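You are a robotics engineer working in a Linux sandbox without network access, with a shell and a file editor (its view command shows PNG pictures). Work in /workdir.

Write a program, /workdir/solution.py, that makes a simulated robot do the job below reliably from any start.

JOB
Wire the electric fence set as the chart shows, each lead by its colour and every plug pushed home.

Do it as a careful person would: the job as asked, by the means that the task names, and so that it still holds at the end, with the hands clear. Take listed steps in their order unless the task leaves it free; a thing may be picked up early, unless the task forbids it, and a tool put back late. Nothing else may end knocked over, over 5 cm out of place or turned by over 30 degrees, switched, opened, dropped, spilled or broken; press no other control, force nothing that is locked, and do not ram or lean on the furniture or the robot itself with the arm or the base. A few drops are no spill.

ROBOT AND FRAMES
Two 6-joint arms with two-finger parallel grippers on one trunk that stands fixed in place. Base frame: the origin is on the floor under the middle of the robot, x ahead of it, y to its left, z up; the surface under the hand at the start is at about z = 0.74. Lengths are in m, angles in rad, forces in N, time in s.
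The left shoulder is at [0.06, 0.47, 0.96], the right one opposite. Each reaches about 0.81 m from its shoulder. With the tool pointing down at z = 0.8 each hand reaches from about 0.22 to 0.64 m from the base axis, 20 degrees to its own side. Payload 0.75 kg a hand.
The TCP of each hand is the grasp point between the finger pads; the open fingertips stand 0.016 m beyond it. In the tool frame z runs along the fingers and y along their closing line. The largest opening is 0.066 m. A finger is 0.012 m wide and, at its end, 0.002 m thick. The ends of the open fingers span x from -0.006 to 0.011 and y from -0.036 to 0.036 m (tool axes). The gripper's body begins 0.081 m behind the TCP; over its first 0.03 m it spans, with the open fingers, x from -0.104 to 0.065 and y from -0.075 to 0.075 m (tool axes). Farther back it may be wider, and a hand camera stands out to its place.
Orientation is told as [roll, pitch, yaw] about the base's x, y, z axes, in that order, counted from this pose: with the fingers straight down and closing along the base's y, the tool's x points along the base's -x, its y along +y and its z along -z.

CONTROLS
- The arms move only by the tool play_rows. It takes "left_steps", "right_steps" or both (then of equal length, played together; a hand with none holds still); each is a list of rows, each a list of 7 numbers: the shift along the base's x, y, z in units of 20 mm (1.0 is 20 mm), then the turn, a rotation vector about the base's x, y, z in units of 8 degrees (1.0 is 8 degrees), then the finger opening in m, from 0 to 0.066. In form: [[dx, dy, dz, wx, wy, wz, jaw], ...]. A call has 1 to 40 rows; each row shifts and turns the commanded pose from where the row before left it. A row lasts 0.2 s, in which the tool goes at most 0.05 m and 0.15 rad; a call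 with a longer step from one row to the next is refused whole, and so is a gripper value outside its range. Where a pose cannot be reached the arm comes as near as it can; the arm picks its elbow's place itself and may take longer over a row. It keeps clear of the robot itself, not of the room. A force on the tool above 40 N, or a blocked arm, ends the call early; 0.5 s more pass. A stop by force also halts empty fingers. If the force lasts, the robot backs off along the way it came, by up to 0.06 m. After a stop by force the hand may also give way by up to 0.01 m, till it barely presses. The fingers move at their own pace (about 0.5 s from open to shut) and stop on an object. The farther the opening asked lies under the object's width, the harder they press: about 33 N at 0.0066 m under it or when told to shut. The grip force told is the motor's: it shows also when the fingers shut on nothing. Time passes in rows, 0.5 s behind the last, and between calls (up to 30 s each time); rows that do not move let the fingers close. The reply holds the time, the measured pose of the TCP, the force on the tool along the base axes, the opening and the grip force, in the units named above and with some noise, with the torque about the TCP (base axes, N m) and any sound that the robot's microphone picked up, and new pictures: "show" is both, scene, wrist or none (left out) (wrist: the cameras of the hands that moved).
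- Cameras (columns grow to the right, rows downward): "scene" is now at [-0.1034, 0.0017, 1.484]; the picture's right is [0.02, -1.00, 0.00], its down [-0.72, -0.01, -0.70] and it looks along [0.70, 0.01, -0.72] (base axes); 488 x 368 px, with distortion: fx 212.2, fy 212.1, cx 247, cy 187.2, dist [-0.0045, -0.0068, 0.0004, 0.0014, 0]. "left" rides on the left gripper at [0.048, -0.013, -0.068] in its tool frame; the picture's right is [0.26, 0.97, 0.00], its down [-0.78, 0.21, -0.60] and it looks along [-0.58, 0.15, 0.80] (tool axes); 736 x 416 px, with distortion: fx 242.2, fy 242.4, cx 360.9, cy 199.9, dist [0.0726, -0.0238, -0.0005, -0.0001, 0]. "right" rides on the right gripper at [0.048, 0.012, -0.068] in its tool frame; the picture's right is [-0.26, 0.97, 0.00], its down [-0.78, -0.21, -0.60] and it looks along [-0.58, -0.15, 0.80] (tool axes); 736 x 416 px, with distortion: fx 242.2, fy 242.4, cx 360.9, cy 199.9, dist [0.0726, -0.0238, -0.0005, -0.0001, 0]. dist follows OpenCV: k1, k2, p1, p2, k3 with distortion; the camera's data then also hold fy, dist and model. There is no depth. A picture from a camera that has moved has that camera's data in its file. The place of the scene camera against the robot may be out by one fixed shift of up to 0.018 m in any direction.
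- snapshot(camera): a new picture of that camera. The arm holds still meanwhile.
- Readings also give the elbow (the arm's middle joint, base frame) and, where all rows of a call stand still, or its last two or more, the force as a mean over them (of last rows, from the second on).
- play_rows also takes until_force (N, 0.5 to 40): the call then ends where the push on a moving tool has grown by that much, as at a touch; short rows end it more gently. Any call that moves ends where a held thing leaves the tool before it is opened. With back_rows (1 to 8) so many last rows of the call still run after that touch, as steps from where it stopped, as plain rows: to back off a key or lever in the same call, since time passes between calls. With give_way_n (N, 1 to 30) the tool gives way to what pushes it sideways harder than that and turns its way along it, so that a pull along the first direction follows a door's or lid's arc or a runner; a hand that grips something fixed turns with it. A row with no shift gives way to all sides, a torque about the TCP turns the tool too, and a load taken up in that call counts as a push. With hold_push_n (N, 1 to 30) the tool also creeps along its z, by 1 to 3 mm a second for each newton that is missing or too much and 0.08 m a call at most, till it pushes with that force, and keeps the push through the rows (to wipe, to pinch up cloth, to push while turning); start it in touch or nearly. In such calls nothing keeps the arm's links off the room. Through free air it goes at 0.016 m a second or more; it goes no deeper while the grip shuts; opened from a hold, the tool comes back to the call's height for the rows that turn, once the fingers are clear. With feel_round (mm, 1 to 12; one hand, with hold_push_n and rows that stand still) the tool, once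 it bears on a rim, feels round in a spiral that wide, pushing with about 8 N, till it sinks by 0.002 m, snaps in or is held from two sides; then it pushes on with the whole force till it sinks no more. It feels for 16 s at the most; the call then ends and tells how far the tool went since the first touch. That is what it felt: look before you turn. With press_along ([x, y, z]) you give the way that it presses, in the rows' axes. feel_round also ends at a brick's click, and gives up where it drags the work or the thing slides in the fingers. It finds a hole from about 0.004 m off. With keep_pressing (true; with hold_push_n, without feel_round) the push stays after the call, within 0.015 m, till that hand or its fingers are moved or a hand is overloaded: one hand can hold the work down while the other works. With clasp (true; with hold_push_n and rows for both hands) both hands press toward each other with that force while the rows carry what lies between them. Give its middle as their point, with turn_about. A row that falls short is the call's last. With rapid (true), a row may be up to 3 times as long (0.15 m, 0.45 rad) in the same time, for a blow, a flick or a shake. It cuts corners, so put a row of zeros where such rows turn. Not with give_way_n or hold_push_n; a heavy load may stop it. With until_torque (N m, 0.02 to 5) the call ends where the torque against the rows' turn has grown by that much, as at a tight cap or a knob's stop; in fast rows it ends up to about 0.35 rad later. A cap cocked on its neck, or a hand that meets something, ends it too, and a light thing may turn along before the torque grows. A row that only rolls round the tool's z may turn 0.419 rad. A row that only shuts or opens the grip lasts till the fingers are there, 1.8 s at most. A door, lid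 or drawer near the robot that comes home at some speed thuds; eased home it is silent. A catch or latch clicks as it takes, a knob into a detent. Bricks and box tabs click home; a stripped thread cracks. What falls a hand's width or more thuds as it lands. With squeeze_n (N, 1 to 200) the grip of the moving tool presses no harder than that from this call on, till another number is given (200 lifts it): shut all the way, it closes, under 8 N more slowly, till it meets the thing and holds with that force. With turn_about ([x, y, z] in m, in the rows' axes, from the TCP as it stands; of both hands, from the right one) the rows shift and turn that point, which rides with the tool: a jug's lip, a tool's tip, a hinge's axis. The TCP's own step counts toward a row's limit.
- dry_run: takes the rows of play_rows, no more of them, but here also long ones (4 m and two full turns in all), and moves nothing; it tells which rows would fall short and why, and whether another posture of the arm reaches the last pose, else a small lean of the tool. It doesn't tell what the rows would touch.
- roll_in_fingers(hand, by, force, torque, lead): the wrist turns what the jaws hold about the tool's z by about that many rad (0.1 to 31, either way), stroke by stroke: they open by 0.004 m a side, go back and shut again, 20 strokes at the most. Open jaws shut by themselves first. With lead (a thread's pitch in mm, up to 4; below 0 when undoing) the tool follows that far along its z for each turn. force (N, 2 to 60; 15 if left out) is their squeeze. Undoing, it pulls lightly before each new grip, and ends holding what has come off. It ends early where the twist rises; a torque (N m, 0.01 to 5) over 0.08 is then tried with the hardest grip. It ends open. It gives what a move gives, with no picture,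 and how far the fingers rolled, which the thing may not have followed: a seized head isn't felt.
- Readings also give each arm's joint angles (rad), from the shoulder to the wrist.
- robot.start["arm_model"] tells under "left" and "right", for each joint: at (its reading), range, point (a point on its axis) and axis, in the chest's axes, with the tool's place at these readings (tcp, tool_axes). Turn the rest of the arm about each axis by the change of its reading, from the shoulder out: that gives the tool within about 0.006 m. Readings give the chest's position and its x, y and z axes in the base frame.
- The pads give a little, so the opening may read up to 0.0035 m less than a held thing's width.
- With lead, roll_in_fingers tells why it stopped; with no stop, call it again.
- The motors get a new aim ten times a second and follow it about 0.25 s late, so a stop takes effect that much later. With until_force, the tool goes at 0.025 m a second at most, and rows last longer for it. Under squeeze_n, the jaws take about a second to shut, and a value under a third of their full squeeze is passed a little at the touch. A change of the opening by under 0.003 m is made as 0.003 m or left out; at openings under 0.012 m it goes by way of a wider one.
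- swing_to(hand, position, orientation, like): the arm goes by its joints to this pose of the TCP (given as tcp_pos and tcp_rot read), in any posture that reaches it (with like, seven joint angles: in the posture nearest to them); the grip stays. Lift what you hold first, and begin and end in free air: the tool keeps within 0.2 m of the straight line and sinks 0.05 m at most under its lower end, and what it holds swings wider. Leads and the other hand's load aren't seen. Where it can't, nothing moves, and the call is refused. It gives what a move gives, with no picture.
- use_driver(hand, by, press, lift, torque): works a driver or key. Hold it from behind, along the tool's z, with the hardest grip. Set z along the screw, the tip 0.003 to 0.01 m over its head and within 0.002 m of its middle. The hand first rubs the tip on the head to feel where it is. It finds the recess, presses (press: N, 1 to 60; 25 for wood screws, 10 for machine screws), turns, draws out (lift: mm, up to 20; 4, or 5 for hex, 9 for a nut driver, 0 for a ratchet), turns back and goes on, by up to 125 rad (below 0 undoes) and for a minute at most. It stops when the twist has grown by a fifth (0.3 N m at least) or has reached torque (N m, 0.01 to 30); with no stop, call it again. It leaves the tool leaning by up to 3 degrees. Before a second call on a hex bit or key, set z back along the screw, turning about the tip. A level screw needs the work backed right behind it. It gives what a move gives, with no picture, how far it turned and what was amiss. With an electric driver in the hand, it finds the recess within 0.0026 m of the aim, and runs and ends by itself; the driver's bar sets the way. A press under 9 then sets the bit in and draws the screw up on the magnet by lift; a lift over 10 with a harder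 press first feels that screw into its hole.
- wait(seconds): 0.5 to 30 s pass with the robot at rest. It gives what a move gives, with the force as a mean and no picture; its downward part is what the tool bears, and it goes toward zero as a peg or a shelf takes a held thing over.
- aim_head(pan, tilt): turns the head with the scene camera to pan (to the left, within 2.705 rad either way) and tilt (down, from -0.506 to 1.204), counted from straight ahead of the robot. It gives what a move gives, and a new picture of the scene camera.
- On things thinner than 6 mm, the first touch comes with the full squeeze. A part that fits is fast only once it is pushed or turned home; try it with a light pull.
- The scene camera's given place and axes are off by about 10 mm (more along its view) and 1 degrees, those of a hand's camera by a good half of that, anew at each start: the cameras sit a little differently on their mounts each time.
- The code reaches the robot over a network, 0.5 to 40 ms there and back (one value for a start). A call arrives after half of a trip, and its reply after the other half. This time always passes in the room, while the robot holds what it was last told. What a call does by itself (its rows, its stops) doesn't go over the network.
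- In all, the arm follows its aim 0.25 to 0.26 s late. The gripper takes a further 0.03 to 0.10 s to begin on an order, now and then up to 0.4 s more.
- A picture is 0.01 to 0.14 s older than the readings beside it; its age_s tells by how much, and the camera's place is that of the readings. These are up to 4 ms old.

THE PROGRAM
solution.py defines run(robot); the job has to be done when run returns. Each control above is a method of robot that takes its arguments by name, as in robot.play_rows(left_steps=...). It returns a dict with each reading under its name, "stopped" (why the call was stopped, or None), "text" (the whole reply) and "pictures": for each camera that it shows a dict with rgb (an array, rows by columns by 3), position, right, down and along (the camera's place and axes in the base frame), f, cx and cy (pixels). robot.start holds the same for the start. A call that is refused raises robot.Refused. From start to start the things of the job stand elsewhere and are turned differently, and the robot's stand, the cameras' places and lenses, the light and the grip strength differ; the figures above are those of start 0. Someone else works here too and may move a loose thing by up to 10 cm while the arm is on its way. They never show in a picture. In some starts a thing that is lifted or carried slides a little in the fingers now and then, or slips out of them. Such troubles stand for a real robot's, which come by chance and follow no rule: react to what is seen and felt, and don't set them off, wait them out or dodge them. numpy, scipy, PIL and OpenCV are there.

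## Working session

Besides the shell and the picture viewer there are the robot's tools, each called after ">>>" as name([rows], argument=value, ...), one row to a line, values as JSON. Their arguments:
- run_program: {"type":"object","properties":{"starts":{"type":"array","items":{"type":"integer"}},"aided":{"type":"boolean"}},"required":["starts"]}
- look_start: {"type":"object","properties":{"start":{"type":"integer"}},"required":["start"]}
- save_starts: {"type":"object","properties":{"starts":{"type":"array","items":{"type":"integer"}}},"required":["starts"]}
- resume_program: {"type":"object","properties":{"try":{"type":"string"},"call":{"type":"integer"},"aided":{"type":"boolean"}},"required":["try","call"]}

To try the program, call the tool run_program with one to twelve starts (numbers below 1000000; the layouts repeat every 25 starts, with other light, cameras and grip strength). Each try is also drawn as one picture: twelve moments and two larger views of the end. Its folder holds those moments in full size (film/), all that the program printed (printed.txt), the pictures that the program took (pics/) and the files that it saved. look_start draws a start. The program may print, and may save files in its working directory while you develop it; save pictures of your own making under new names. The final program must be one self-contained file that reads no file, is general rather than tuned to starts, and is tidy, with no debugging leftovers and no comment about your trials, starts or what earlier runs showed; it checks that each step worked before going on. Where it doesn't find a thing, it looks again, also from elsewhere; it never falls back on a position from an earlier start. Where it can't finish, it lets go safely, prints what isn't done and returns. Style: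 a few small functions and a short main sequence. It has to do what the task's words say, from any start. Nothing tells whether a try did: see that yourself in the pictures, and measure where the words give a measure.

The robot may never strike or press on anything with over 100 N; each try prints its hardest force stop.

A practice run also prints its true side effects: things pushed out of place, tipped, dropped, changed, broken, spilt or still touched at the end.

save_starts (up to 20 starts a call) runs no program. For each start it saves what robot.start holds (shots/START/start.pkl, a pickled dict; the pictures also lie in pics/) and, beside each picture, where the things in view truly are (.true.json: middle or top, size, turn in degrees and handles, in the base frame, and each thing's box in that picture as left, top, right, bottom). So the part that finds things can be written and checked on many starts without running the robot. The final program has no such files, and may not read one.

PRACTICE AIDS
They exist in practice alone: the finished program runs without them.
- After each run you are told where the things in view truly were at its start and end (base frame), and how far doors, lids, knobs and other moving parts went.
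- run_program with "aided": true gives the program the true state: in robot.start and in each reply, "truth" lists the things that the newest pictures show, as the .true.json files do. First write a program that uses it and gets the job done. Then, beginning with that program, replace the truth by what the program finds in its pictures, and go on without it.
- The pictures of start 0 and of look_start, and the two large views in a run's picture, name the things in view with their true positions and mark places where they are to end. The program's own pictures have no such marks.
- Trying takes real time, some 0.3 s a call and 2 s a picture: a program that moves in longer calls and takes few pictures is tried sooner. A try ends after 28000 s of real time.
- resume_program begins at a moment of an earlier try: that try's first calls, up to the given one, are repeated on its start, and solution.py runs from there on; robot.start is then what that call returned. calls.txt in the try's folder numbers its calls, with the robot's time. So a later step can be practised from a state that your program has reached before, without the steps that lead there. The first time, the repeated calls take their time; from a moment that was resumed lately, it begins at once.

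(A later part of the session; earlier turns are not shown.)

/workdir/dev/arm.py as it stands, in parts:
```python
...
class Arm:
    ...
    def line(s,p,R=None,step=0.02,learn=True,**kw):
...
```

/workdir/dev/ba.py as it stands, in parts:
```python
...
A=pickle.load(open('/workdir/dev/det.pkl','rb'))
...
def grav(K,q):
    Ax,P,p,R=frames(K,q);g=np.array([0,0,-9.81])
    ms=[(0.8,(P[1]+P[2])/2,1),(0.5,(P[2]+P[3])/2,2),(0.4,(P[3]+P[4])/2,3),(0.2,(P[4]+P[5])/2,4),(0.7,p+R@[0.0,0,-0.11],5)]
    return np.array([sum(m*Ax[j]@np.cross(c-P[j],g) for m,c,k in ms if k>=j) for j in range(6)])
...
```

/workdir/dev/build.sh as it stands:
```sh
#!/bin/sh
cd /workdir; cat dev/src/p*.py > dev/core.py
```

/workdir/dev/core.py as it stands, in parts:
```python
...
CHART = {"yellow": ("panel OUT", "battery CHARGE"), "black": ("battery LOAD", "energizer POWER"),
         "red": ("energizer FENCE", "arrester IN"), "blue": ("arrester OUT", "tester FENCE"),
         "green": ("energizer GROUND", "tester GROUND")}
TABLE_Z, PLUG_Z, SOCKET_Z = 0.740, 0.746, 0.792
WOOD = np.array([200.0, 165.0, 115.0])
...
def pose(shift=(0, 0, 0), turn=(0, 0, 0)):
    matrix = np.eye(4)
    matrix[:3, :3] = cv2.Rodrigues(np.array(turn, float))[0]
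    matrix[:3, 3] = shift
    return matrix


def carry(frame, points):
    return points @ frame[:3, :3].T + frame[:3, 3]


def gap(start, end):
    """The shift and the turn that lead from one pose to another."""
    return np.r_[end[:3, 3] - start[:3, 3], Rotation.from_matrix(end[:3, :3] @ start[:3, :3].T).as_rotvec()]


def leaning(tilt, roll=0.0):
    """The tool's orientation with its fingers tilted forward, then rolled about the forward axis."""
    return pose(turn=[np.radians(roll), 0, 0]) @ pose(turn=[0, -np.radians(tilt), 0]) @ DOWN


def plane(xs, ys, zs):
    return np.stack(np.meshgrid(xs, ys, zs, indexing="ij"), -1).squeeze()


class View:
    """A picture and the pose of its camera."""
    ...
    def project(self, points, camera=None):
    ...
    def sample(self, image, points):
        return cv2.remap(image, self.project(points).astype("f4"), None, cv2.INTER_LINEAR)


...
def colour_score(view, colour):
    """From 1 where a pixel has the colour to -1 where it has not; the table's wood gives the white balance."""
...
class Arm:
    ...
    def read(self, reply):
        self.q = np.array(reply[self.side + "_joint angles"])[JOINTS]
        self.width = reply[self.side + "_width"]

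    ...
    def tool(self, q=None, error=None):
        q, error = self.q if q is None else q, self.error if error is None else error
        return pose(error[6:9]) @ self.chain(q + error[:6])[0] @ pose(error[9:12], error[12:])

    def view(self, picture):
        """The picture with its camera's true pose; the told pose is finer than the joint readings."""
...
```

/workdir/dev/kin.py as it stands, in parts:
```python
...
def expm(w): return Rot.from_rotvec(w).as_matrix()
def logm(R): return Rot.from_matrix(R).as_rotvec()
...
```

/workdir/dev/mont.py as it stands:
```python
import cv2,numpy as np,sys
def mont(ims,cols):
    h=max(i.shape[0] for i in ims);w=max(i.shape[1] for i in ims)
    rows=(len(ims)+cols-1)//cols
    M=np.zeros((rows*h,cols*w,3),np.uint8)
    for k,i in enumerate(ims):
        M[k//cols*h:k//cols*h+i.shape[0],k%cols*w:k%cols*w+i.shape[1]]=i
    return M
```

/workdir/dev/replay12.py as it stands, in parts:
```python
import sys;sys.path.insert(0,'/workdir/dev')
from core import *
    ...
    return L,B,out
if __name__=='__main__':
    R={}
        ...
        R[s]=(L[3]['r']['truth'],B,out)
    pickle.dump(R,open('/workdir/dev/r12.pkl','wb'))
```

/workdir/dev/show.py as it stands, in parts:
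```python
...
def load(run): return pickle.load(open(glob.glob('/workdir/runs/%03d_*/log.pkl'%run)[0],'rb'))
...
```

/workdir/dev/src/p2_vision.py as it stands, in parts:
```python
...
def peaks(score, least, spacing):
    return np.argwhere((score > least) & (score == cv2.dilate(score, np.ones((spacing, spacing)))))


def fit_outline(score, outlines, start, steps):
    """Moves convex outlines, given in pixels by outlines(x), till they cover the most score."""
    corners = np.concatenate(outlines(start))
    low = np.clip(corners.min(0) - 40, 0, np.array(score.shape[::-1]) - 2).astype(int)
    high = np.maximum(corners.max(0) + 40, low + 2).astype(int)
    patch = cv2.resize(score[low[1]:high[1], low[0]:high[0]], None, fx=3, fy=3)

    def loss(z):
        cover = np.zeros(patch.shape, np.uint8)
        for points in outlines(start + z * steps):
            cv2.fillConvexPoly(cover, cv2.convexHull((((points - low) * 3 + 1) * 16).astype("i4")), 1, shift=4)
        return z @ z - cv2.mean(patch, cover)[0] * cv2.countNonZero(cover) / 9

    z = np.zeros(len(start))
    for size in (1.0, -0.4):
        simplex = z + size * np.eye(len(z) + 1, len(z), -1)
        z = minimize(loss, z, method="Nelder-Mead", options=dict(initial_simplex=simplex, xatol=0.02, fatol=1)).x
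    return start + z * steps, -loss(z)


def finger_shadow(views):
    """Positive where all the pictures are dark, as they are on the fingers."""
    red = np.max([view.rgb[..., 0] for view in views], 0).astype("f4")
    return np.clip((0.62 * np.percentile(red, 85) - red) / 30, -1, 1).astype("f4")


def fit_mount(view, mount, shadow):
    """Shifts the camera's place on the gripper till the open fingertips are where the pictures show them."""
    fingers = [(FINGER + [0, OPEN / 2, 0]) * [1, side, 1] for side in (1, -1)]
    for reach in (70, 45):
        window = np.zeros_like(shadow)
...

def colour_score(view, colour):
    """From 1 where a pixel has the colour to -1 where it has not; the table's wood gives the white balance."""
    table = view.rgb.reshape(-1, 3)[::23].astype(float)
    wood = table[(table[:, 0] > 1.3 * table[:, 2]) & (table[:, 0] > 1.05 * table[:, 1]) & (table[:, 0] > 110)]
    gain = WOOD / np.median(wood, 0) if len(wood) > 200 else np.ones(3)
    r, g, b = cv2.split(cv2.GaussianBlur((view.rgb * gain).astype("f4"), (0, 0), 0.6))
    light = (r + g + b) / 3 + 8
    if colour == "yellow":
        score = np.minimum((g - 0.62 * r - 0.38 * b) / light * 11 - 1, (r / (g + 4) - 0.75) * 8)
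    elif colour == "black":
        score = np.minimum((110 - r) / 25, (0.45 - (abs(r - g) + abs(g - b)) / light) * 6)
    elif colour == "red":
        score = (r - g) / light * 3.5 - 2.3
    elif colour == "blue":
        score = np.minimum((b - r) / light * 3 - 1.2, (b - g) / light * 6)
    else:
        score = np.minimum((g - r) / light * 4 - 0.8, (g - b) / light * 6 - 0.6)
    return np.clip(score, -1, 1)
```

View /tmp/m.png

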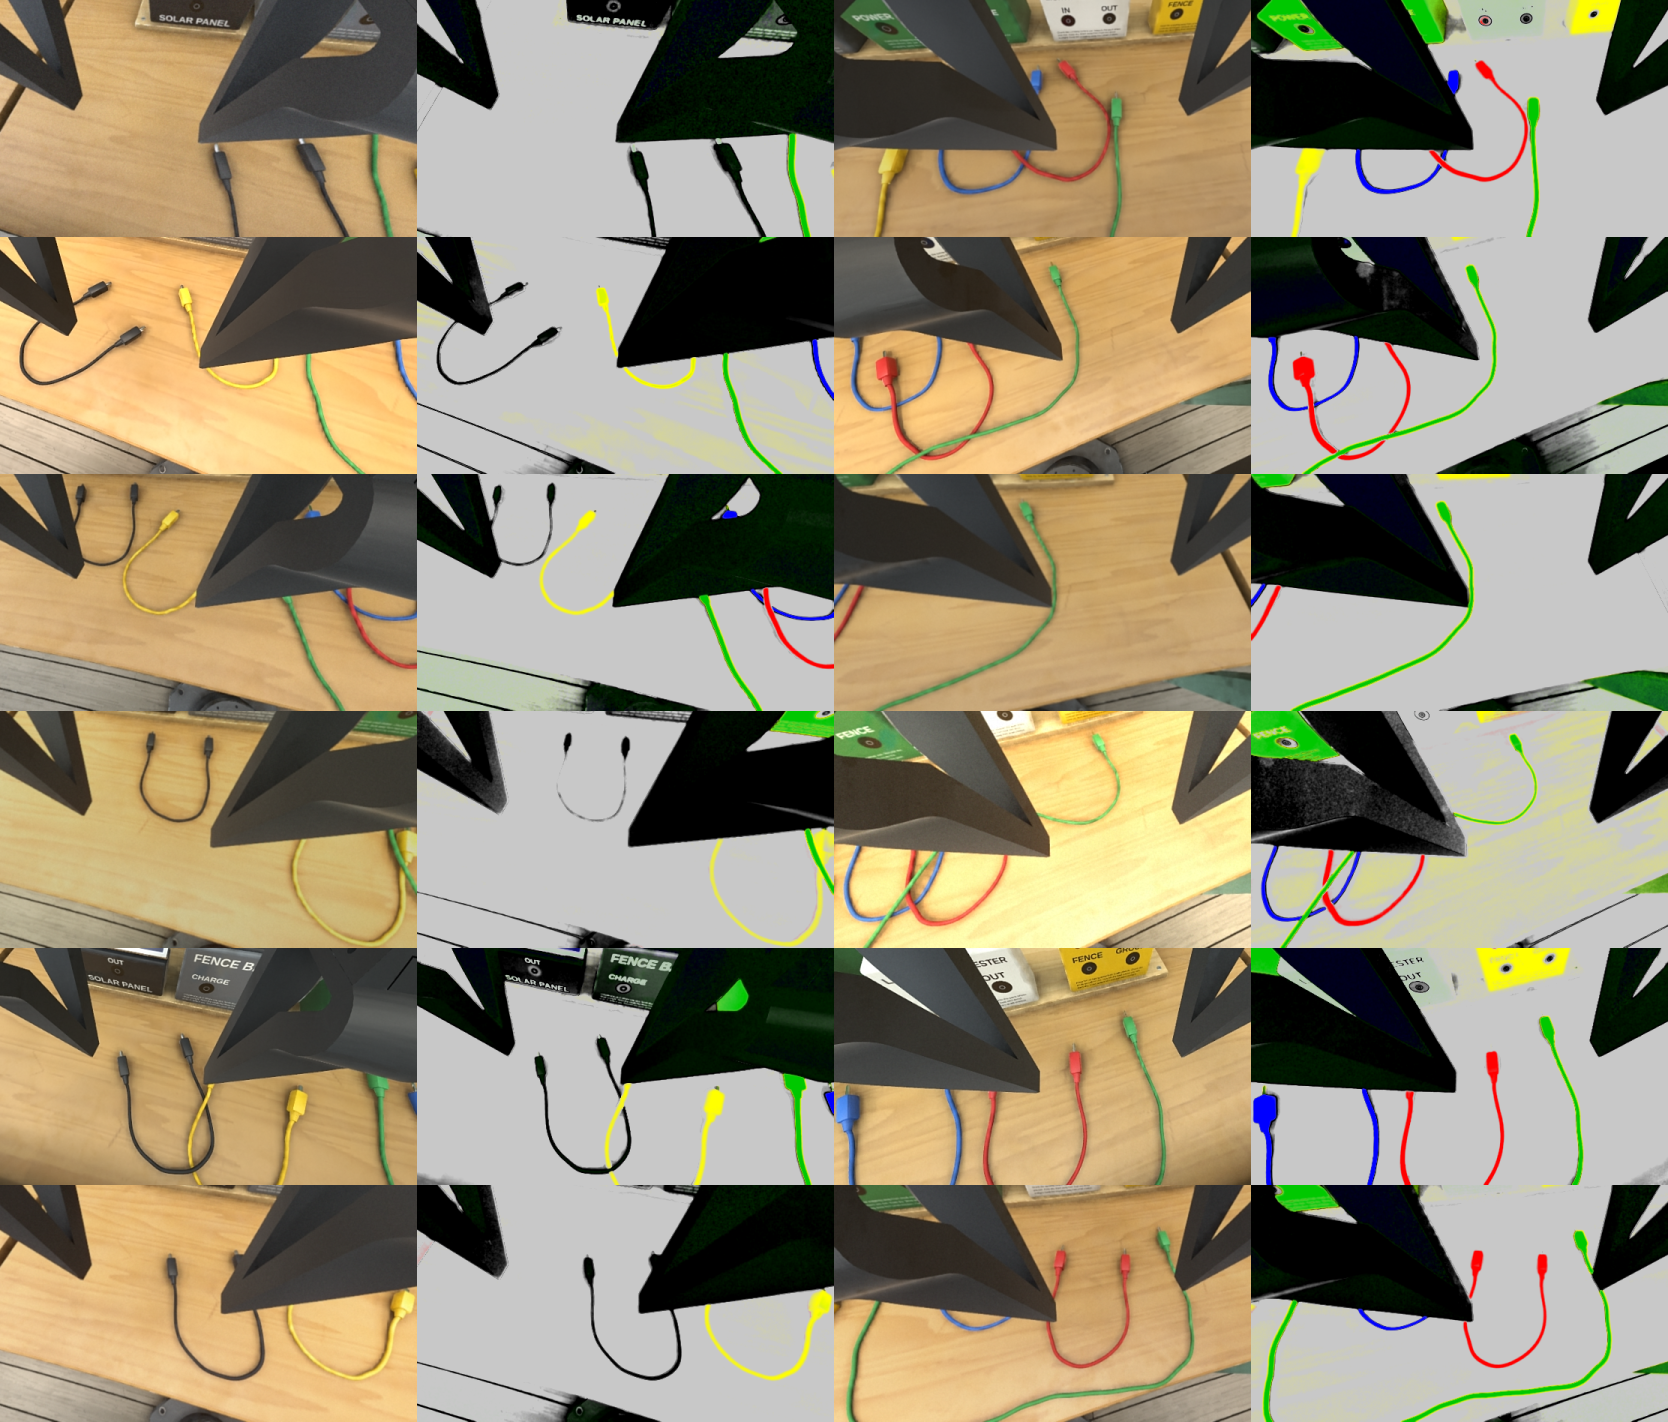

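```bash
cd /workdir; cat > /tmp/a.py <<'E'
import sys;sys.path.insert(0,'/workdir/dev')
from core import *
import pickle
from mont import mont
R=pickle.load(open('dev/r12.pkl','rb'));rows=[]
COL=dict(yellow=(0,255,255),black=(255,255,255),red=(0,0,255),blue=(255,80,0),green=(0,200,0))
rng=np.random.default_rng(0);data=[]
for s in R:
  T,B,V=R[s]
  for side in('left','right'):
    im=np.zeros((360,400,3),np.uint8);cv2.line(im,(200,0),(200,360),(60,60,60));cv2.line(im,(0,180),(400,180),(60,60,60));meds=[]
    for v in [v for v in V if v.arm.side==side and v.arm.jaw and v.e['r'][side+'_width']>.06]:
        table=v.rgb.reshape(-1,3)[::23].astype(float)
        wood=table[(table[:,0]>1.3*table[:,2])&(table[:,0]>1.05*table[:,1])&(table[:,0]>110)]
        if len(wood)<200:continue
        med=np.median(wood,0);meds.append(med);rgb=cv2.GaussianBlur(v.rgb,(0,0),.6)
        def get(X):
            u=v.project(X);ok=(u[:,0]>0)&(u[:,0]<735)&(u[:,1]>0)&(u[:,1]<415);u=u[ok].astype(int);u=u[cv2.dilate(v.arm.shadow,np.ones((7,7)))[u[:,1],u[:,0]]<0];return rgb[u[:,1],u[:,0]]
        def plot(px,c,lab):
            data.append((lab,px,med));l=np.log((px+5.)/(med+5));x=(200+(l[:,0]-l[:,1])*200).clip(0,399).astype(int);y=(180-(l[:,2]-l[:,1])*160).clip(0,359).astype(int);im[y,x]=c
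        plot(get(np.c_[rng.uniform(.25,B.state[0]-.03,1500),rng.uniform(-.5,.5,1500),np.full(1500,.74)]),(90,120,160),'wood')
        for t in T:
            if 'plug' not in t['name']:continue
            c=t['name'].split()[0];X=np.array(t['centre']);d=np.linalg.norm(X-v.camera[:3,3]);u=v.project(X)
            if d>.3 or not(30<u[0]<706 and 30<u[1]<386):continue
            m=np.zeros(v.rgb.shape[:2],np.uint8);cv2.circle(m,u.astype(int),int(.02/d*242),1,-1)
            k=int(.005/d*242)|1
            m=m&cv2.erode(((colour_score(v,c)>-.6)&(cv2.dilate(v.arm.shadow,np.ones((7,7)))<0)).astype(np.uint8),np.ones((k,k)))
            if m.sum()>10: plot(rgb[m>0][::3],COL[c],c)
    cv2.putText(im,'%d %s %s'%(s,side,np.median(meds,0).astype(int)),(2,14),0,.5,(255,255,255));rows.append(im)
pickle.dump(data,open('/tmp/px.pkl','wb'))
cv2.imwrite('/tmp/m.png',mont(rows,4))
E
python3 /tmp/a.py
```

```text
(no output)
```

View /tmp/m.png

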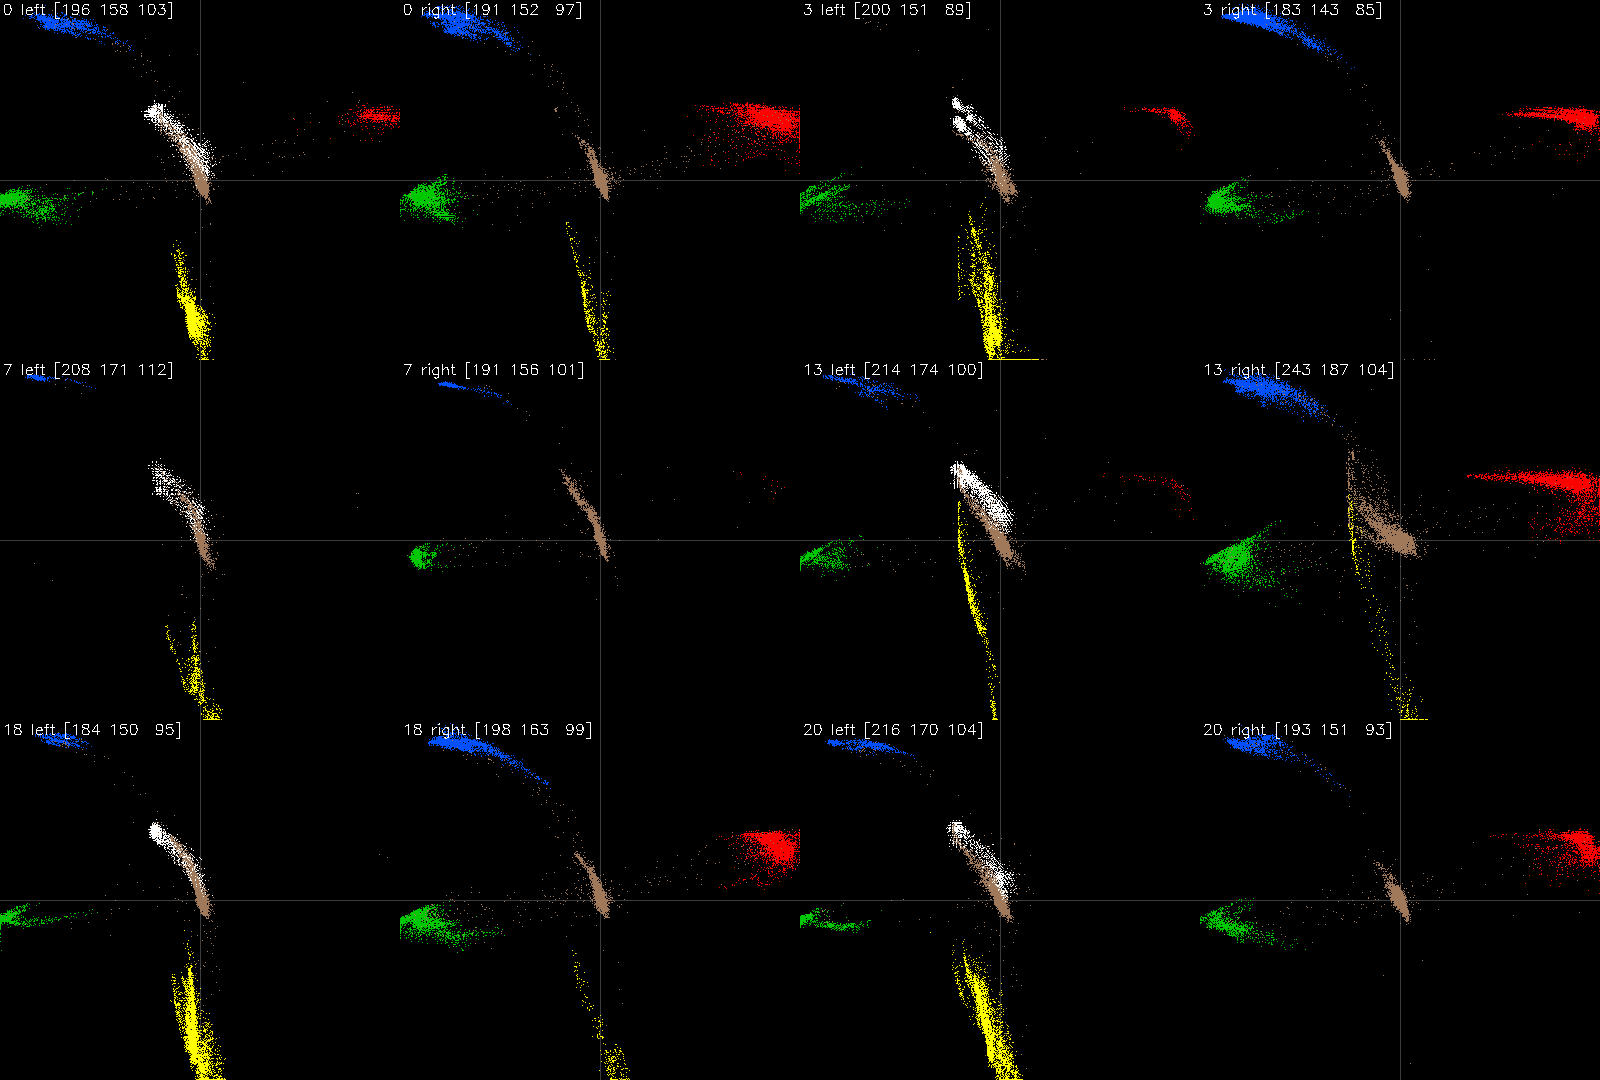

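```bash
cd /workdir; python3 - <<'E'
s=open('dev/src/p2_vision.py').read()
s=s[:s.index('def colour_score')]
s+='''def colour_score(view, colour):
    """From 1 where a pixel has the colour to -1 where it has not, judged against the table's wood."""
    some = view.rgb.reshape(-1, 3)[::23].astype(float)
    wood = some[(some[:, 0] > 1.3 * some[:, 2]) & (some[:, 0] > 1.05 * some[:, 1]) & (some[:, 0] > 110)]
    wood = np.median(wood, 0) if len(wood) > 200 else WOOD
    r, g, b = cv2.split(cv2.GaussianBlur(((view.rgb + 5.0) / (wood + 5)).astype("f4"), (0, 0), 0.6))
    redder, bluer = np.log(r / g), np.log(b / g)
    margins = {"yellow": [-bluer - 2 * redder - 0.3, 2 * (redder + 0.38), g - 0.3],
               "black": [1.5 * (0.47 - r + 0.25 * bluer), 0.4 - abs(redder + 0.1), 0.55 - abs(bluer - 0.22)],
               "red": [redder - 0.35],
               "blue": [bluer - 0.68, -redder - 0.25],
               "green": [-redder - 0.42, 0.3 - bluer]}
    return np.clip(np.min(margins[colour], 0) / 0.15, -1, 1)


def plug_parts():
    """The corners of a plug's body and of its sleeve; the origin is where the pin leaves the body, x runs along it."""
    signs = np.array(list(itertools.product((-1, 1), repeat=3)))
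    body = [signs * ([0.014, 0.0065, 0.0065] - 0.0013 * (1 - keep)) - [0.014, 0, 0] for keep in np.eye(3)]
    angles = np.arange(8) * np.pi / 4
    sleeve = [np.c_[np.full(8, x), r * np.cos(angles), r * np.sin(angles)] for x, r in ((-0.028, 0.0046), (-0.04, 0.0033))]
    return np.concatenate(body), np.concatenate(sleeve)


def fit_plug(view, score, place, steps):
    """Fits the plug's outline; place(x) gives its pose. Returns the pose and the mean score under it."""
    parts = plug_parts()

    def outlines(x):
        frame = place(x)
        return [view.project(carry(frame, part)) for part in parts]

    x, total = fit_outline(score, outlines, np.zeros(len(steps)), np.array(steps))
    return place(x), total / sum(cv2.contourArea(cv2.convexHull(part.astype("f4"))) for part in outlines(x))


def find_plugs(view, colour, board, shadow):
    """The poses of the plugs of a colour that lie on the table in full view."""
    step, seen = 0.001, (cv2.dilate(shadow, np.ones((5, 5))) < 0).astype("f4")
    score = colour_score(view, colour) * seen
    table = carry(board, plane(np.arange(-0.32, -0.018, step), np.arange(-0.62, 0.62, step), PLUG_Z - SOCKET_Z))
    flat = view.sample(score + 1, table) - 1
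    core = cv2.blur(flat, (9, 9)) + 0.5 * cv2.blur(flat, (19, 19))
    plugs = []
    for i, j in sorted(peaks(core, 0.75, 21), key=lambda ij: -core[tuple(ij)])[:6]:
        tries = [pose(table[i, j], [0, 0, yaw]) @ pose([0.014, 0, 0]) for yaw in np.arange(24) * np.pi / 12]
        spine = plane(np.arange(-0.055, 0.015, 0.002), [-0.002, 0.002], 0)
        weights = np.where(spine[..., 0] > 0.004, -1, 1)
        best = max(tries, key=lambda frame: np.sum(view.sample(score, carry(frame, spine)) * weights))
        plug, match = fit_plug(view, score, lambda x: best @ pose([x[0] - 0.014, x[1], 0], [0, 0, x[2]]) @ pose([0.014, 0, 0]),
                               [0.004, 0.003, 0.2])
        plugs.append((plug, match))
    return plugs
'''
open('dev/src/p2_vision.py','w').write(s)
E
dev/build.sh; cat > dev/tplug.py <<'E'
import sys;sys.path.insert(0,'/workdir/dev')
from core import *
import pickle,time
from mont import mont
R=pickle.load(open('/workdir/dev/r12.pkl','rb'));good=[];bad=[];t0=time.time();n=0
def crop(v,P,lab):
    X=carry(P,np.array([-.016,0,0]));u=v.project(X);r=int(.034/np.linalg.norm(X-v.camera[:3,3])*242*1.3)
    im=cv2.resize(cv2.getRectSubPix(v.rgb,(2*r,2*r),tuple(map(float,u)))[...,::-1].copy(),(120,120),interpolation=cv2.INTER_CUBIC)
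    for part in plug_parts(): cv2.polylines(im,[cv2.convexHull((((v.project(carry(P,part))-u)*60/r+59.5)*16).astype('i4'))],True,(255,0,255),1,cv2.LINE_AA,4)
    im=im[::-1,::-1].copy();cv2.putText(im,lab,(1,11),0,.4,(255,255,255));return im
if __name__=='__main__':
  E=[]
  for s in R:
    T,B,V=R[s]
    for v in V[::2]:
        if v.e['r'][v.arm.side+'_width']<.06:continue
        v.camera=v.arm.tool(v.q)@v.arm.mount
        for c in CHART:
            n+=1
            for P,m in find_plugs(v,c,B.frame(),v.arm.shadow):
                ts=[t for t in T if t['name']==c+' plug'];e=[]
                for t in ts:
                    F=pose(t['centre'],[0,0,np.radians(t['yaw']+90)])@pose([.028-t['size'][2]/2,0,0]);e.append(gap(F,P))
                e=min(e,key=lambda e:np.linalg.norm(e[:2]));ok=np.linalg.norm(e[:2])<.02 and abs(e[5])<.3
                (good if ok else bad).append((m,crop(v,P,'%s %d %d'%(c[:3],m*100,np.degrees(e[5])))))
                if ok:E.append(np.r_[e[:2]*1e3,np.degrees(e[5]),m])
  print(len(good),len(bad),(time.time()-t0)/n,np.percentile(E,[5,25,50,75,95],axis=0).round(2))
  good.sort(key=lambda x:x[0]);bad.sort(key=lambda x:-x[0])
  cv2.imwrite('/tmp/m.png',mont([g[1] for g in good[:39]+good[39::len(good)//13][:13]+bad[:52]],13))
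E
python3 dev/tplug.py
```

```text
313 123 0.05789572811126709 [[-6.87 -7.12 -3.38  0.25]
 [-2.6  -3.   -1.4   0.53]
 [ 0.23  1.92  0.27  0.72]
 [ 3.32  5.62  1.96  0.78]
 [ 7.56  9.55 10.2   0.86]]
```

View /tmp/m.png

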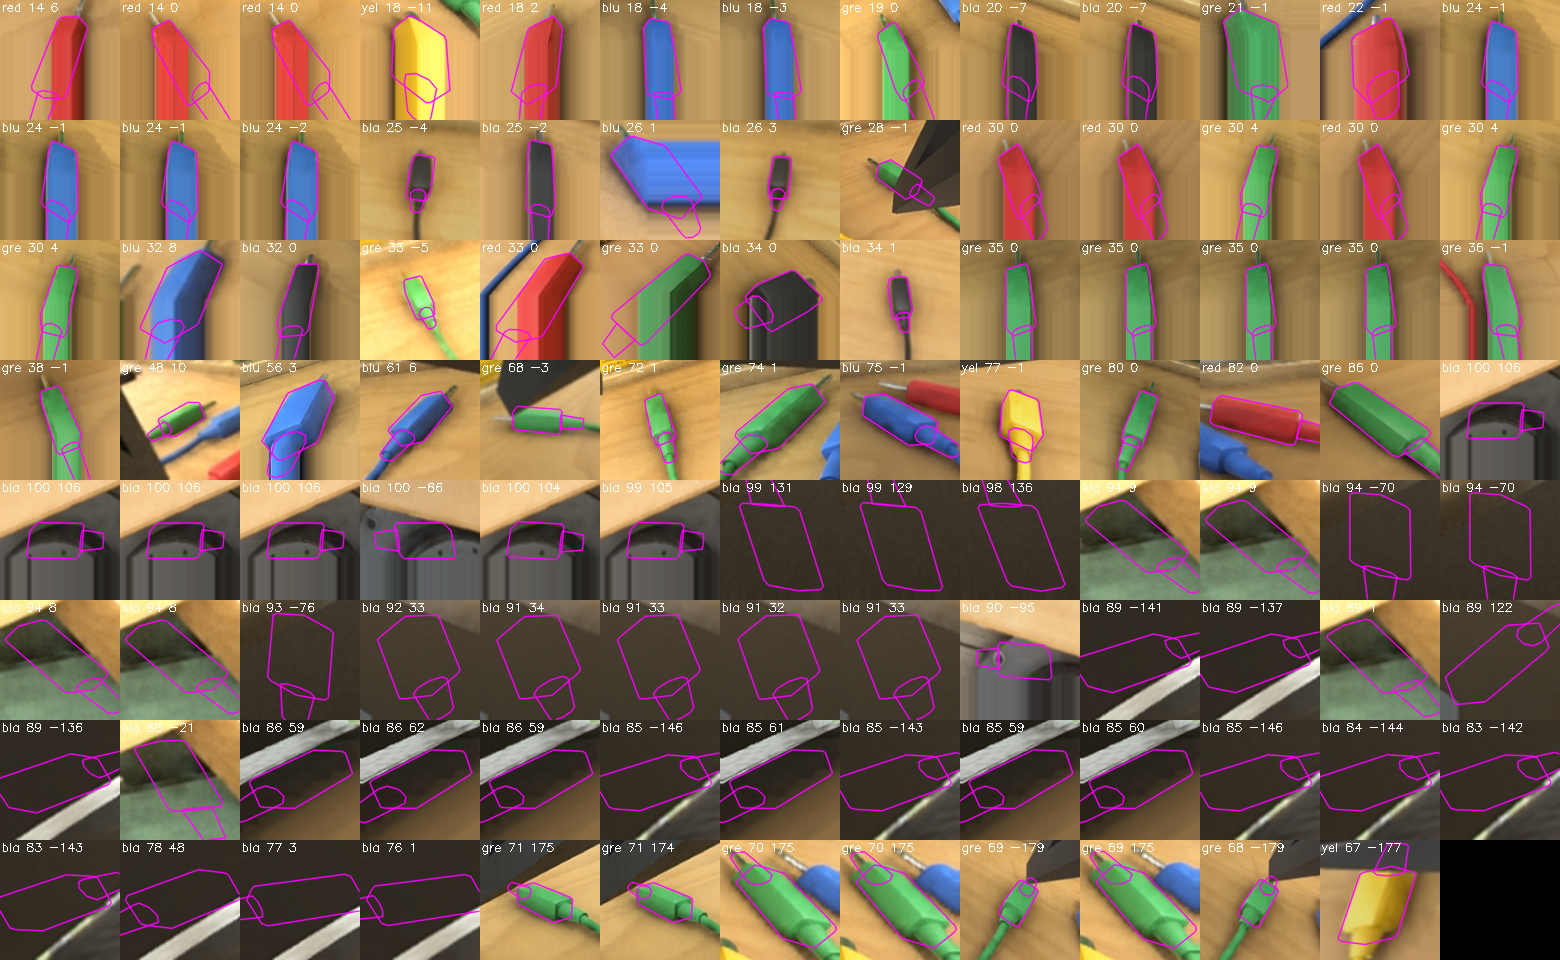

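```bash
cd /workdir; python3 - <<'E'
s=open('dev/src/p2_vision.py').read()
a=s.index('def fit_outline');b=s.index('def finger_shadow')
s=s[:a]+'''def fit_outline(score, outlines, start, steps):
    """Moves convex outlines, given in pixels by outlines(x), till they cover the most score.

    Returns x and by how much the score inside stands out from that around them (2 at best)."""
    corners = np.concatenate(outlines(start))
    size = np.clip(np.ptp(corners, axis=0), 0, 400).astype(int) + 80
    low = corners.min(0).astype(int) - 40
    patch = cv2.resize(cv2.warpAffine(score, np.c_[np.eye(2), -low], size.tolist()), None, fx=3, fy=3)

    def cover(z):
        mask = np.zeros(patch.shape, np.uint8)
        for points in outlines(start + z * steps):
            cv2.fillConvexPoly(mask, cv2.convexHull((((points - low) * 3 + 1) * 16).astype("i4")), 1, shift=4)
        return mask

    def loss(z):
        mask = cover(z)
        return z @ z - cv2.mean(patch, mask)[0] * cv2.countNonZero(mask) / 9

    z = np.zeros(len(start))
    for stride in (1.0, -0.4):
        simplex = z + stride * np.eye(len(z) + 1, len(z), -1)
        z = minimize(loss, z, method="Nelder-Mead", options=dict(initial_simplex=simplex, xatol=0.02, fatol=1)).x
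    mask = cover(z)
    away = cv2.distanceTransform(1 - mask, cv2.DIST_L2, 3) / np.sqrt(mask.sum() + 1)
    halo = ((away > 0.05) & (away < 0.22)).astype(np.uint8)
    return start + z * steps, cv2.mean(patch, mask)[0] - cv2.mean(patch, halo)[0]


'''+s[b:]
a=s.index('def plug_parts')
s=s[:a]+'''def plug_parts():
    """The corners of a plug's body and of its sleeve, about the body's middle; x runs toward the pin."""
    signs = np.array(list(itertools.product((-1, 1), repeat=3)))
    body = [signs * ([BODY / 2, 0.0065, 0.0065] - 0.0013 * (1 - keep)) for keep in np.eye(3)]
    circle = np.c_[np.zeros(8), np.cos(np.arange(8) * np.pi / 4), np.sin(np.arange(8) * np.pi / 4)]
    sleeve = [circle * radius - [BODY / 2 + back, 0, 0] for back, radius in ((0, 0.0046), (0.012, 0.0033))]
    return np.concatenate(body), np.concatenate(sleeve)


def fit_plug(view, score, guess, steps):
    """The plug's pose near a guess, and how well it stands out; steps tells how free each shift and turn is."""
    parts, free = plug_parts(), np.eye(6)[np.flatnonzero(steps)]

    def place(x):
        return guess @ pose(*np.split(x @ free, 2))

    x, contrast = fit_outline(score, lambda x: [view.project(carry(place(x), part)) for part in parts],
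                              np.zeros(len(free)), free @ steps)
    return place(x), contrast


def find_plugs(view, colour, board, shadow):
    """The poses of the plugs of a colour that lie on the table in plain view."""
    score = colour_score(view, colour) * (cv2.dilate(shadow, np.ones((5, 5))) < 0)
    table = carry(board, plane(np.arange(-0.34, -0.018, 0.001), np.arange(-0.62, 0.62, 0.001), PLUG_Z - SOCKET_Z))
    flat = view.sample(score + 1, table) - 1
    thick = cv2.blur(flat, (9, 9)) + 0.5 * cv2.blur(flat, (19, 19)) - 0.5 * np.maximum(cv2.blur(flat, (61, 61)), -0.4)
    spine = plane(np.arange(-0.02, 0.021, 0.002), [-0.002, 0.002], 0)
    plugs = []
    for spot in sorted(peaks(thick, 0.9, 21), key=lambda spot: -thick[tuple(spot)])[:6]:
        frames = [pose(table[tuple(spot)], [0, 0, yaw]) for yaw in np.arange(12) * np.pi / 12]
        along = max(frames, key=lambda frame: view.sample(score, carry(frame, spine)).sum())
        fits = [fit_plug(view, score, along @ pose(turn=[0, 0, yaw]), [0.004, 0.003, 0, 0, 0, 0.2]) for yaw in (0, np.pi)]
        plug, contrast = max(fits, key=lambda fit: fit[1])
        if contrast > 1.1 and all(np.linalg.norm(gap(plug, other)[:3]) > 0.012 for other, _ in plugs):
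            plugs.append((plug, contrast))
    return plugs
'''
open('dev/src/p2_vision.py','w').write(s)
s=open('dev/src/p1_geometry.py').read()
s=s.replace("WOOD =","BODY = 0.028\nWOOD =")
open('dev/src/p1_geometry.py','w').write(s)
s=open('dev/tplug.py').read()
s=s.replace("[.028-t","[.014-t").replace("[-.016,0,0]","[-.002,0,0]")
s=s.replace("    T,B,V=R[s]","    T,B,V=R[s]").replace("  print(len(good)","  print('missed',len(miss))\n  print(len(good)")
s=s.replace("            for P,m in find_plugs(v,c,B.frame(),v.arm.shadow):","""            found=find_plugs(v,c,B.frame(),v.arm.shadow)
            for t in T:
                if t['name']!=c+' plug':continue
                F=pose(t['centre'],[0,0,np.radians(t['yaw']+90)])@pose([.014-t['size'][2]/2,0,0]);u=v.project(carry(F,plane([-.035,0,.03],[-.015,.015],[0]).reshape(-1,3))).astype(int)
                d=np.linalg.norm(F[:3,3]-v.camera[:3,3])
                if d<.3 and (u>0).all() and (u<[735,415]).all() and v.arm.shadow[u[:,1],u[:,0]].max()<0 and not any(np.linalg.norm(gap(F,P)[:3])<.02 for P,_ in found): miss.append((0,crop(v,F,'M %d %d'%(s,d*1e3))))
            for P,m in found:""").replace("good=[];","miss=[];good=[];").replace("good[:39]+good[39::len(good)//13][:13]+bad[:52]","good[:26]+bad[:26]+miss[:39]")
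open('dev/tplug.py','w').write(s)
E
dev/build.sh; python3 dev/tplug.py
```

```text
missed 2
141 29 0.08259909915924073 [[-9.85 -7.12 -3.02  1.28]
 [-2.57 -3.29 -0.74  1.52]
 [-0.3  -1.17  0.7   1.65]
 [ 2.74  5.36  2.83  1.75]
 [ 7.21  7.57  6.92  1.83]]
```

View /tmp/m.png

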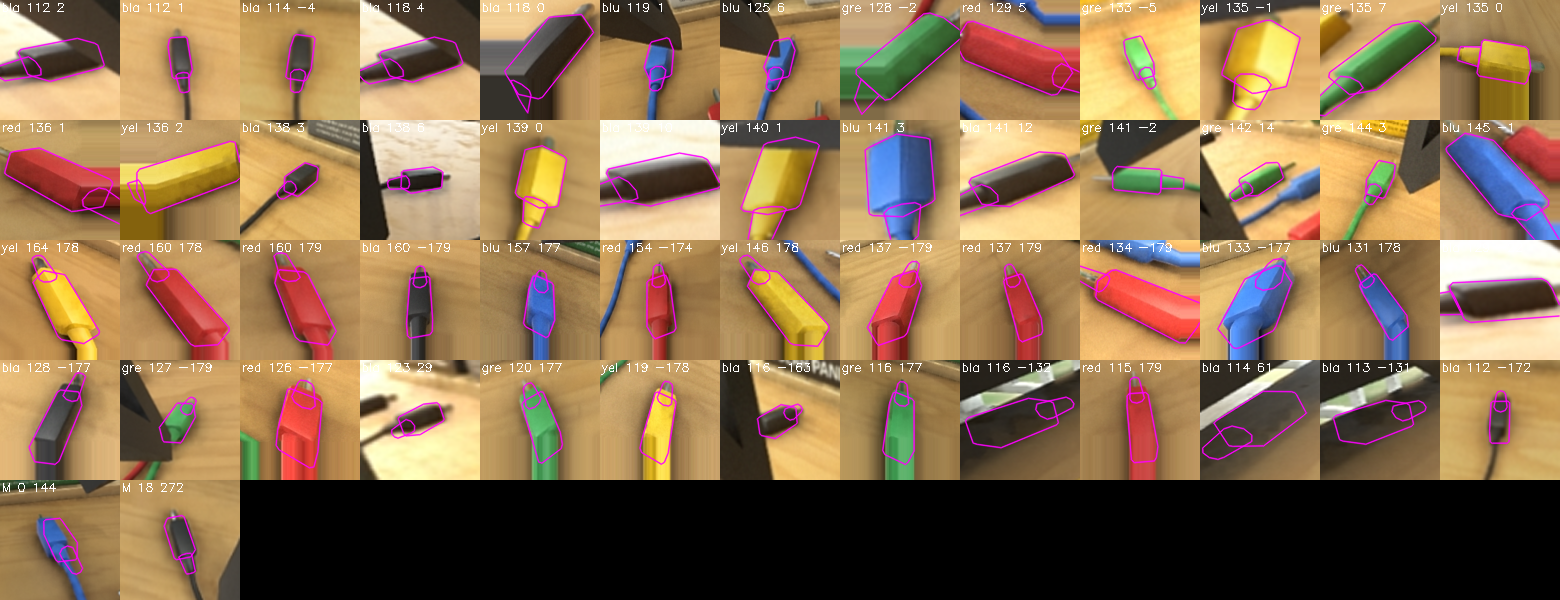

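```bash
cd /workdir; cat > /tmp/a.py <<'E'
import sys;sys.path.insert(0,'/workdir/dev')
from ba import *
np.set_printoptions(precision=1,suppress=True,linewidth=220)
for s,a in A.items():
    L=pickle.load(open('/workdir/runs/012_start%d/log.pkl'%s,'rb'))
    for h in('left','right'):
        K=Kin(a['start'],h);rows=[]
        for i,e in enumerate(L):
            if e['name']=='play_rows' and h+'_steps' in e['kw'] and 'goal' in e and not e['r']['stopped']:
                q=np.array(e['r'][h+'_joint angles'])[J6];q0=np.array(L[i-1]['r'][h+'_joint angles'])[J6]
                p,R=e['goal'];p0,R0_=K.fk(q0);qg=K.ik(p,R,q);qb=K.ik(p+.1*(p0-p),expm(.1*logm(R0_@R.T))@R,qg)
                rows.append((e['aim']-q,np.where(abs(qg-qb)>.004,np.sign(qg-qb),0),grav(K,q)))
        lag,sg,tau=map(np.array,zip(*rows));o=''
        for j in range(6):
            m=sg[:,j]!=0;X=np.c_[np.ones(m.sum()),sg[m,j]] if j in(0,3,5,4) else np.c_[tau[m,j],sg[m,j]]
            c=np.linalg.lstsq(X,lag[m,j]*1e3,rcond=None)[0];o+=' | %5.1f %5.1f (%.1f)'%(*c,(X@c-lag[m,j]*1e3).std())
        print(s,h[0],o,tau.mean(0)[1:3],tau.std(0)[1:3])
E
python3 /tmp/a.py
```

```text
0 l  |  -0.2   3.1 (1.5) |  -2.1  14.2 (2.9) |  -2.5   8.9 (4.2) |  -3.5   6.5 (4.3) |   0.4   4.8 (2.5) |  -0.2   2.0 (3.9) [7.5 3.3] [1.7 0.5]
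0 r  |  -1.1   2.4 (2.4) |  -2.4  11.4 (2.1) |  -2.2   6.9 (2.7) |  -1.8   4.9 (5.5) |  -0.5   3.4 (2.8) |  -0.5   6.1 (6.1) [5.2 2.5] [1.2 0.5]
3 l  |  -1.9   2.6 (2.3) |  -2.4  14.7 (3.0) |  -2.3   7.9 (3.5) |  -2.5   8.8 (4.4) |  -0.3   5.6 (3.9) |  -3.2   6.2 (6.2) [7.2 3.2] [1.2 0.4]
3 r  |  -0.9   1.1 (1.6) |  -2.4  14.4 (3.4) |  -2.2   7.2 (5.2) |  -5.0   8.8 (7.3) |   1.3   3.4 (2.5) |   0.9   7.1 (7.9) [7.9 3.4] [1.4 0.5]
7 l  |  -3.8   5.2 (7.9) |   1.8  11.8 (15.9) |  -2.0   6.2 (12.1) |   7.0  -2.2 (17.3) |  -9.0  -2.0 (15.7) |  -9.9  -0.9 (21.9) [6.8 3.2] [0.8 0.3]
7 r  |   4.4  -3.7 (4.7) |  -0.4  10.8 (9.8) | -19.3 -59.2 (13.9) |  -5.5   8.9 (18.2) |   1.1   2.4 (27.5) |  -7.2   1.8 (12.3) [8.3 3.6] [1.6 0.3]
13 l  |  -1.3   2.8 (1.4) |  -2.3  14.1 (2.5) |  -1.9   7.8 (3.0) |  -3.5   7.2 (6.4) |   0.6   4.7 (3.2) |   0.2   2.5 (8.1) [7.2 3.2] [1.3 0.5]
13 r  |  -0.5   1.7 (1.7) |  -2.1  12.8 (2.5) |  -2.9   6.3 (2.6) |  -0.9   6.1 (5.8) |   0.4   4.9 (2.8) |   0.2   5.0 (8.6) [7.1 3.2] [1.3 0.4]
18 l  |  -1.6   2.1 (1.2) |  -2.1  12.0 (3.6) |  -3.2   8.9 (3.6) |  -3.8   8.3 (9.8) |   1.7   4.1 (2.5) |  -0.1   6.3 (8.3) [6.7 3. ] [1.4 0.5]
18 r  |   0.6   2.0 (2.6) |  -2.0  11.7 (3.6) |  -2.7   8.9 (4.5) |  -5.4   7.9 (9.1) |   3.4   5.6 (4.4) |   2.6   4.3 (9.6) [6.  2.8] [1.6 0.6]
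20 l  |  -0.2   1.6 (1.7) |  -2.3  17.7 (4.9) |  -3.0   9.7 (8.8) |  -1.2   2.0 (7.7) |   2.0   6.9 (4.7) |  -1.8   0.9 (7.9) [8.4 3.6] [1.6 0.4]
20 r  |   0.8   1.9 (2.8) |  -2.3  13.4 (3.1) |  -2.5   7.0 (4.3) |  -0.2   3.7 (6.0) |   0.4   5.3 (3.9) |   1.0   2.3 (8.0) [6.1 2.9] [1.1 0.4]
```

```bash
cd /workdir; python3 - <<'E'
s=open('dev/src/p2_vision.py').read()
a=s.index('def find_plugs')
s=s[:a]+'''def find_plugs(view, colour, board, shadow):
    """The poses of the plugs of a colour that lie on the table in plain view, the clearest first."""
    plain = (cv2.dilate(shadow, np.ones((5, 5))) < 0).astype("f4")
    score = colour_score(view, colour) * plain
    table = carry(board, plane(np.arange(-0.36, -0.018, 0.001), np.arange(-0.62, 0.62, 0.001), PLUG_Z - SOCKET_Z))
    flat = view.sample(score + 1, table) - 1
    thick = cv2.blur(flat, (9, 9)) + 0.5 * cv2.blur(flat, (19, 19)) - 0.5 * np.maximum(cv2.blur(flat, (61, 61)), -0.4)
    spine = plane(np.arange(-0.02, 0.021, 0.002), [-0.002, 0.002], 0)
    tail = plane(np.arange(-0.04, -0.029, 0.002), np.arange(-0.008, 0.009, 0.001), -0.001)
    found = []
    for spot in sorted(peaks(thick, 0.8, 21), key=lambda spot: -thick[tuple(spot)])[:6]:
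        frames = [pose(table[tuple(spot)], [0, 0, yaw]) for yaw in np.arange(12) * np.pi / 12]
        along = max(frames, key=lambda frame: view.sample(score, carry(frame, spine)).sum())
        fits = [fit_plug(view, score, along @ pose(turn=[0, 0, yaw]), [0.004, 0.003, 0, 0, 0, 0.2]) for yaw in (0, np.pi)]
        plug, contrast = max(fits, key=lambda fit: fit[1] + 0.2 * view.sample(score, carry(fit[0], tail)).max(1).mean())
        if contrast > 1.1 and view.sample(plain, carry(plug, spine * 1.4)).mean() > 0.9:
            found.append((contrast, plug))
    return distinct([plug for _, plug in sorted(found, key=lambda fit: -fit[0])])


def distinct(plugs):
    return [plug for n, plug in enumerate(plugs) if all(distance(plug, other) > 0.013 for other in plugs[:n])]


def locate_board(view):
    """Roughly where the energizer's middle socket is, from the green and the yellow box in the scene picture."""
    xs, ys = np.arange(0.35, 0.8, 0.004), np.arange(-0.7, 0.5, 0.004)
    points = plane(xs, ys, 0.81)
    green, yellow = [view.sample(colour_score(view, colour) + 1, points) for colour in ("green", "yellow")]
    green, yellow = cv2.blur(green, (47, 25)), np.roll(cv2.blur(yellow, (31, 23)), 90, 1)
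    both = cv2.GaussianBlur(green * yellow, (0, 0), 3)
    return points[np.unravel_index(both.argmax(), both.shape)][:2] - [0.06, 0] if both.max() > 0.3 else None
'''
open('dev/src/p2_vision.py','w').write(s)
s=open('dev/src/p1_geometry.py').read()
s=s.replace('''def leaning(''','''def distance(start, end):
    return np.linalg.norm(end[:3, 3] - start[:3, 3])


def leaning(''')
open('dev/src/p1_geometry.py','w').write(s)
E
dev/build.sh; python3 dev/tplug.py; cat > /tmp/a.py <<'E'
import sys;sys.path.insert(0,'/workdir/dev')
from core import *
import pickle
Bd={0:(.4956,-.087),3:(.546,.060),7:(.538,.116),13:(.549,.016),18:(.443,.008),20:(.542,-.096)}
for s in Bd:
    L=pickle.load(open('runs/012_start%d/log.pkl'%s,'rb'));print(s,(locate_board(View(L[3]['r']['pictures']['scene']))-Bd[s]).round(3))
E
python3 /tmp/a.py
```

```text
0 [-0.054 -0.005]
3 [0.024 0.008]
7 [0.044 0.004]
13 [-0.015 -0.016]
18 [-0.005 -0.016]
20 [-0.012 -0.024]Traceback (most recent call last):
  File "/workdir/dev/tplug.py", line 26, in <module>
    for P,m in found:
        ^^^
ValueError: too many values to unpack (expected 2)
```

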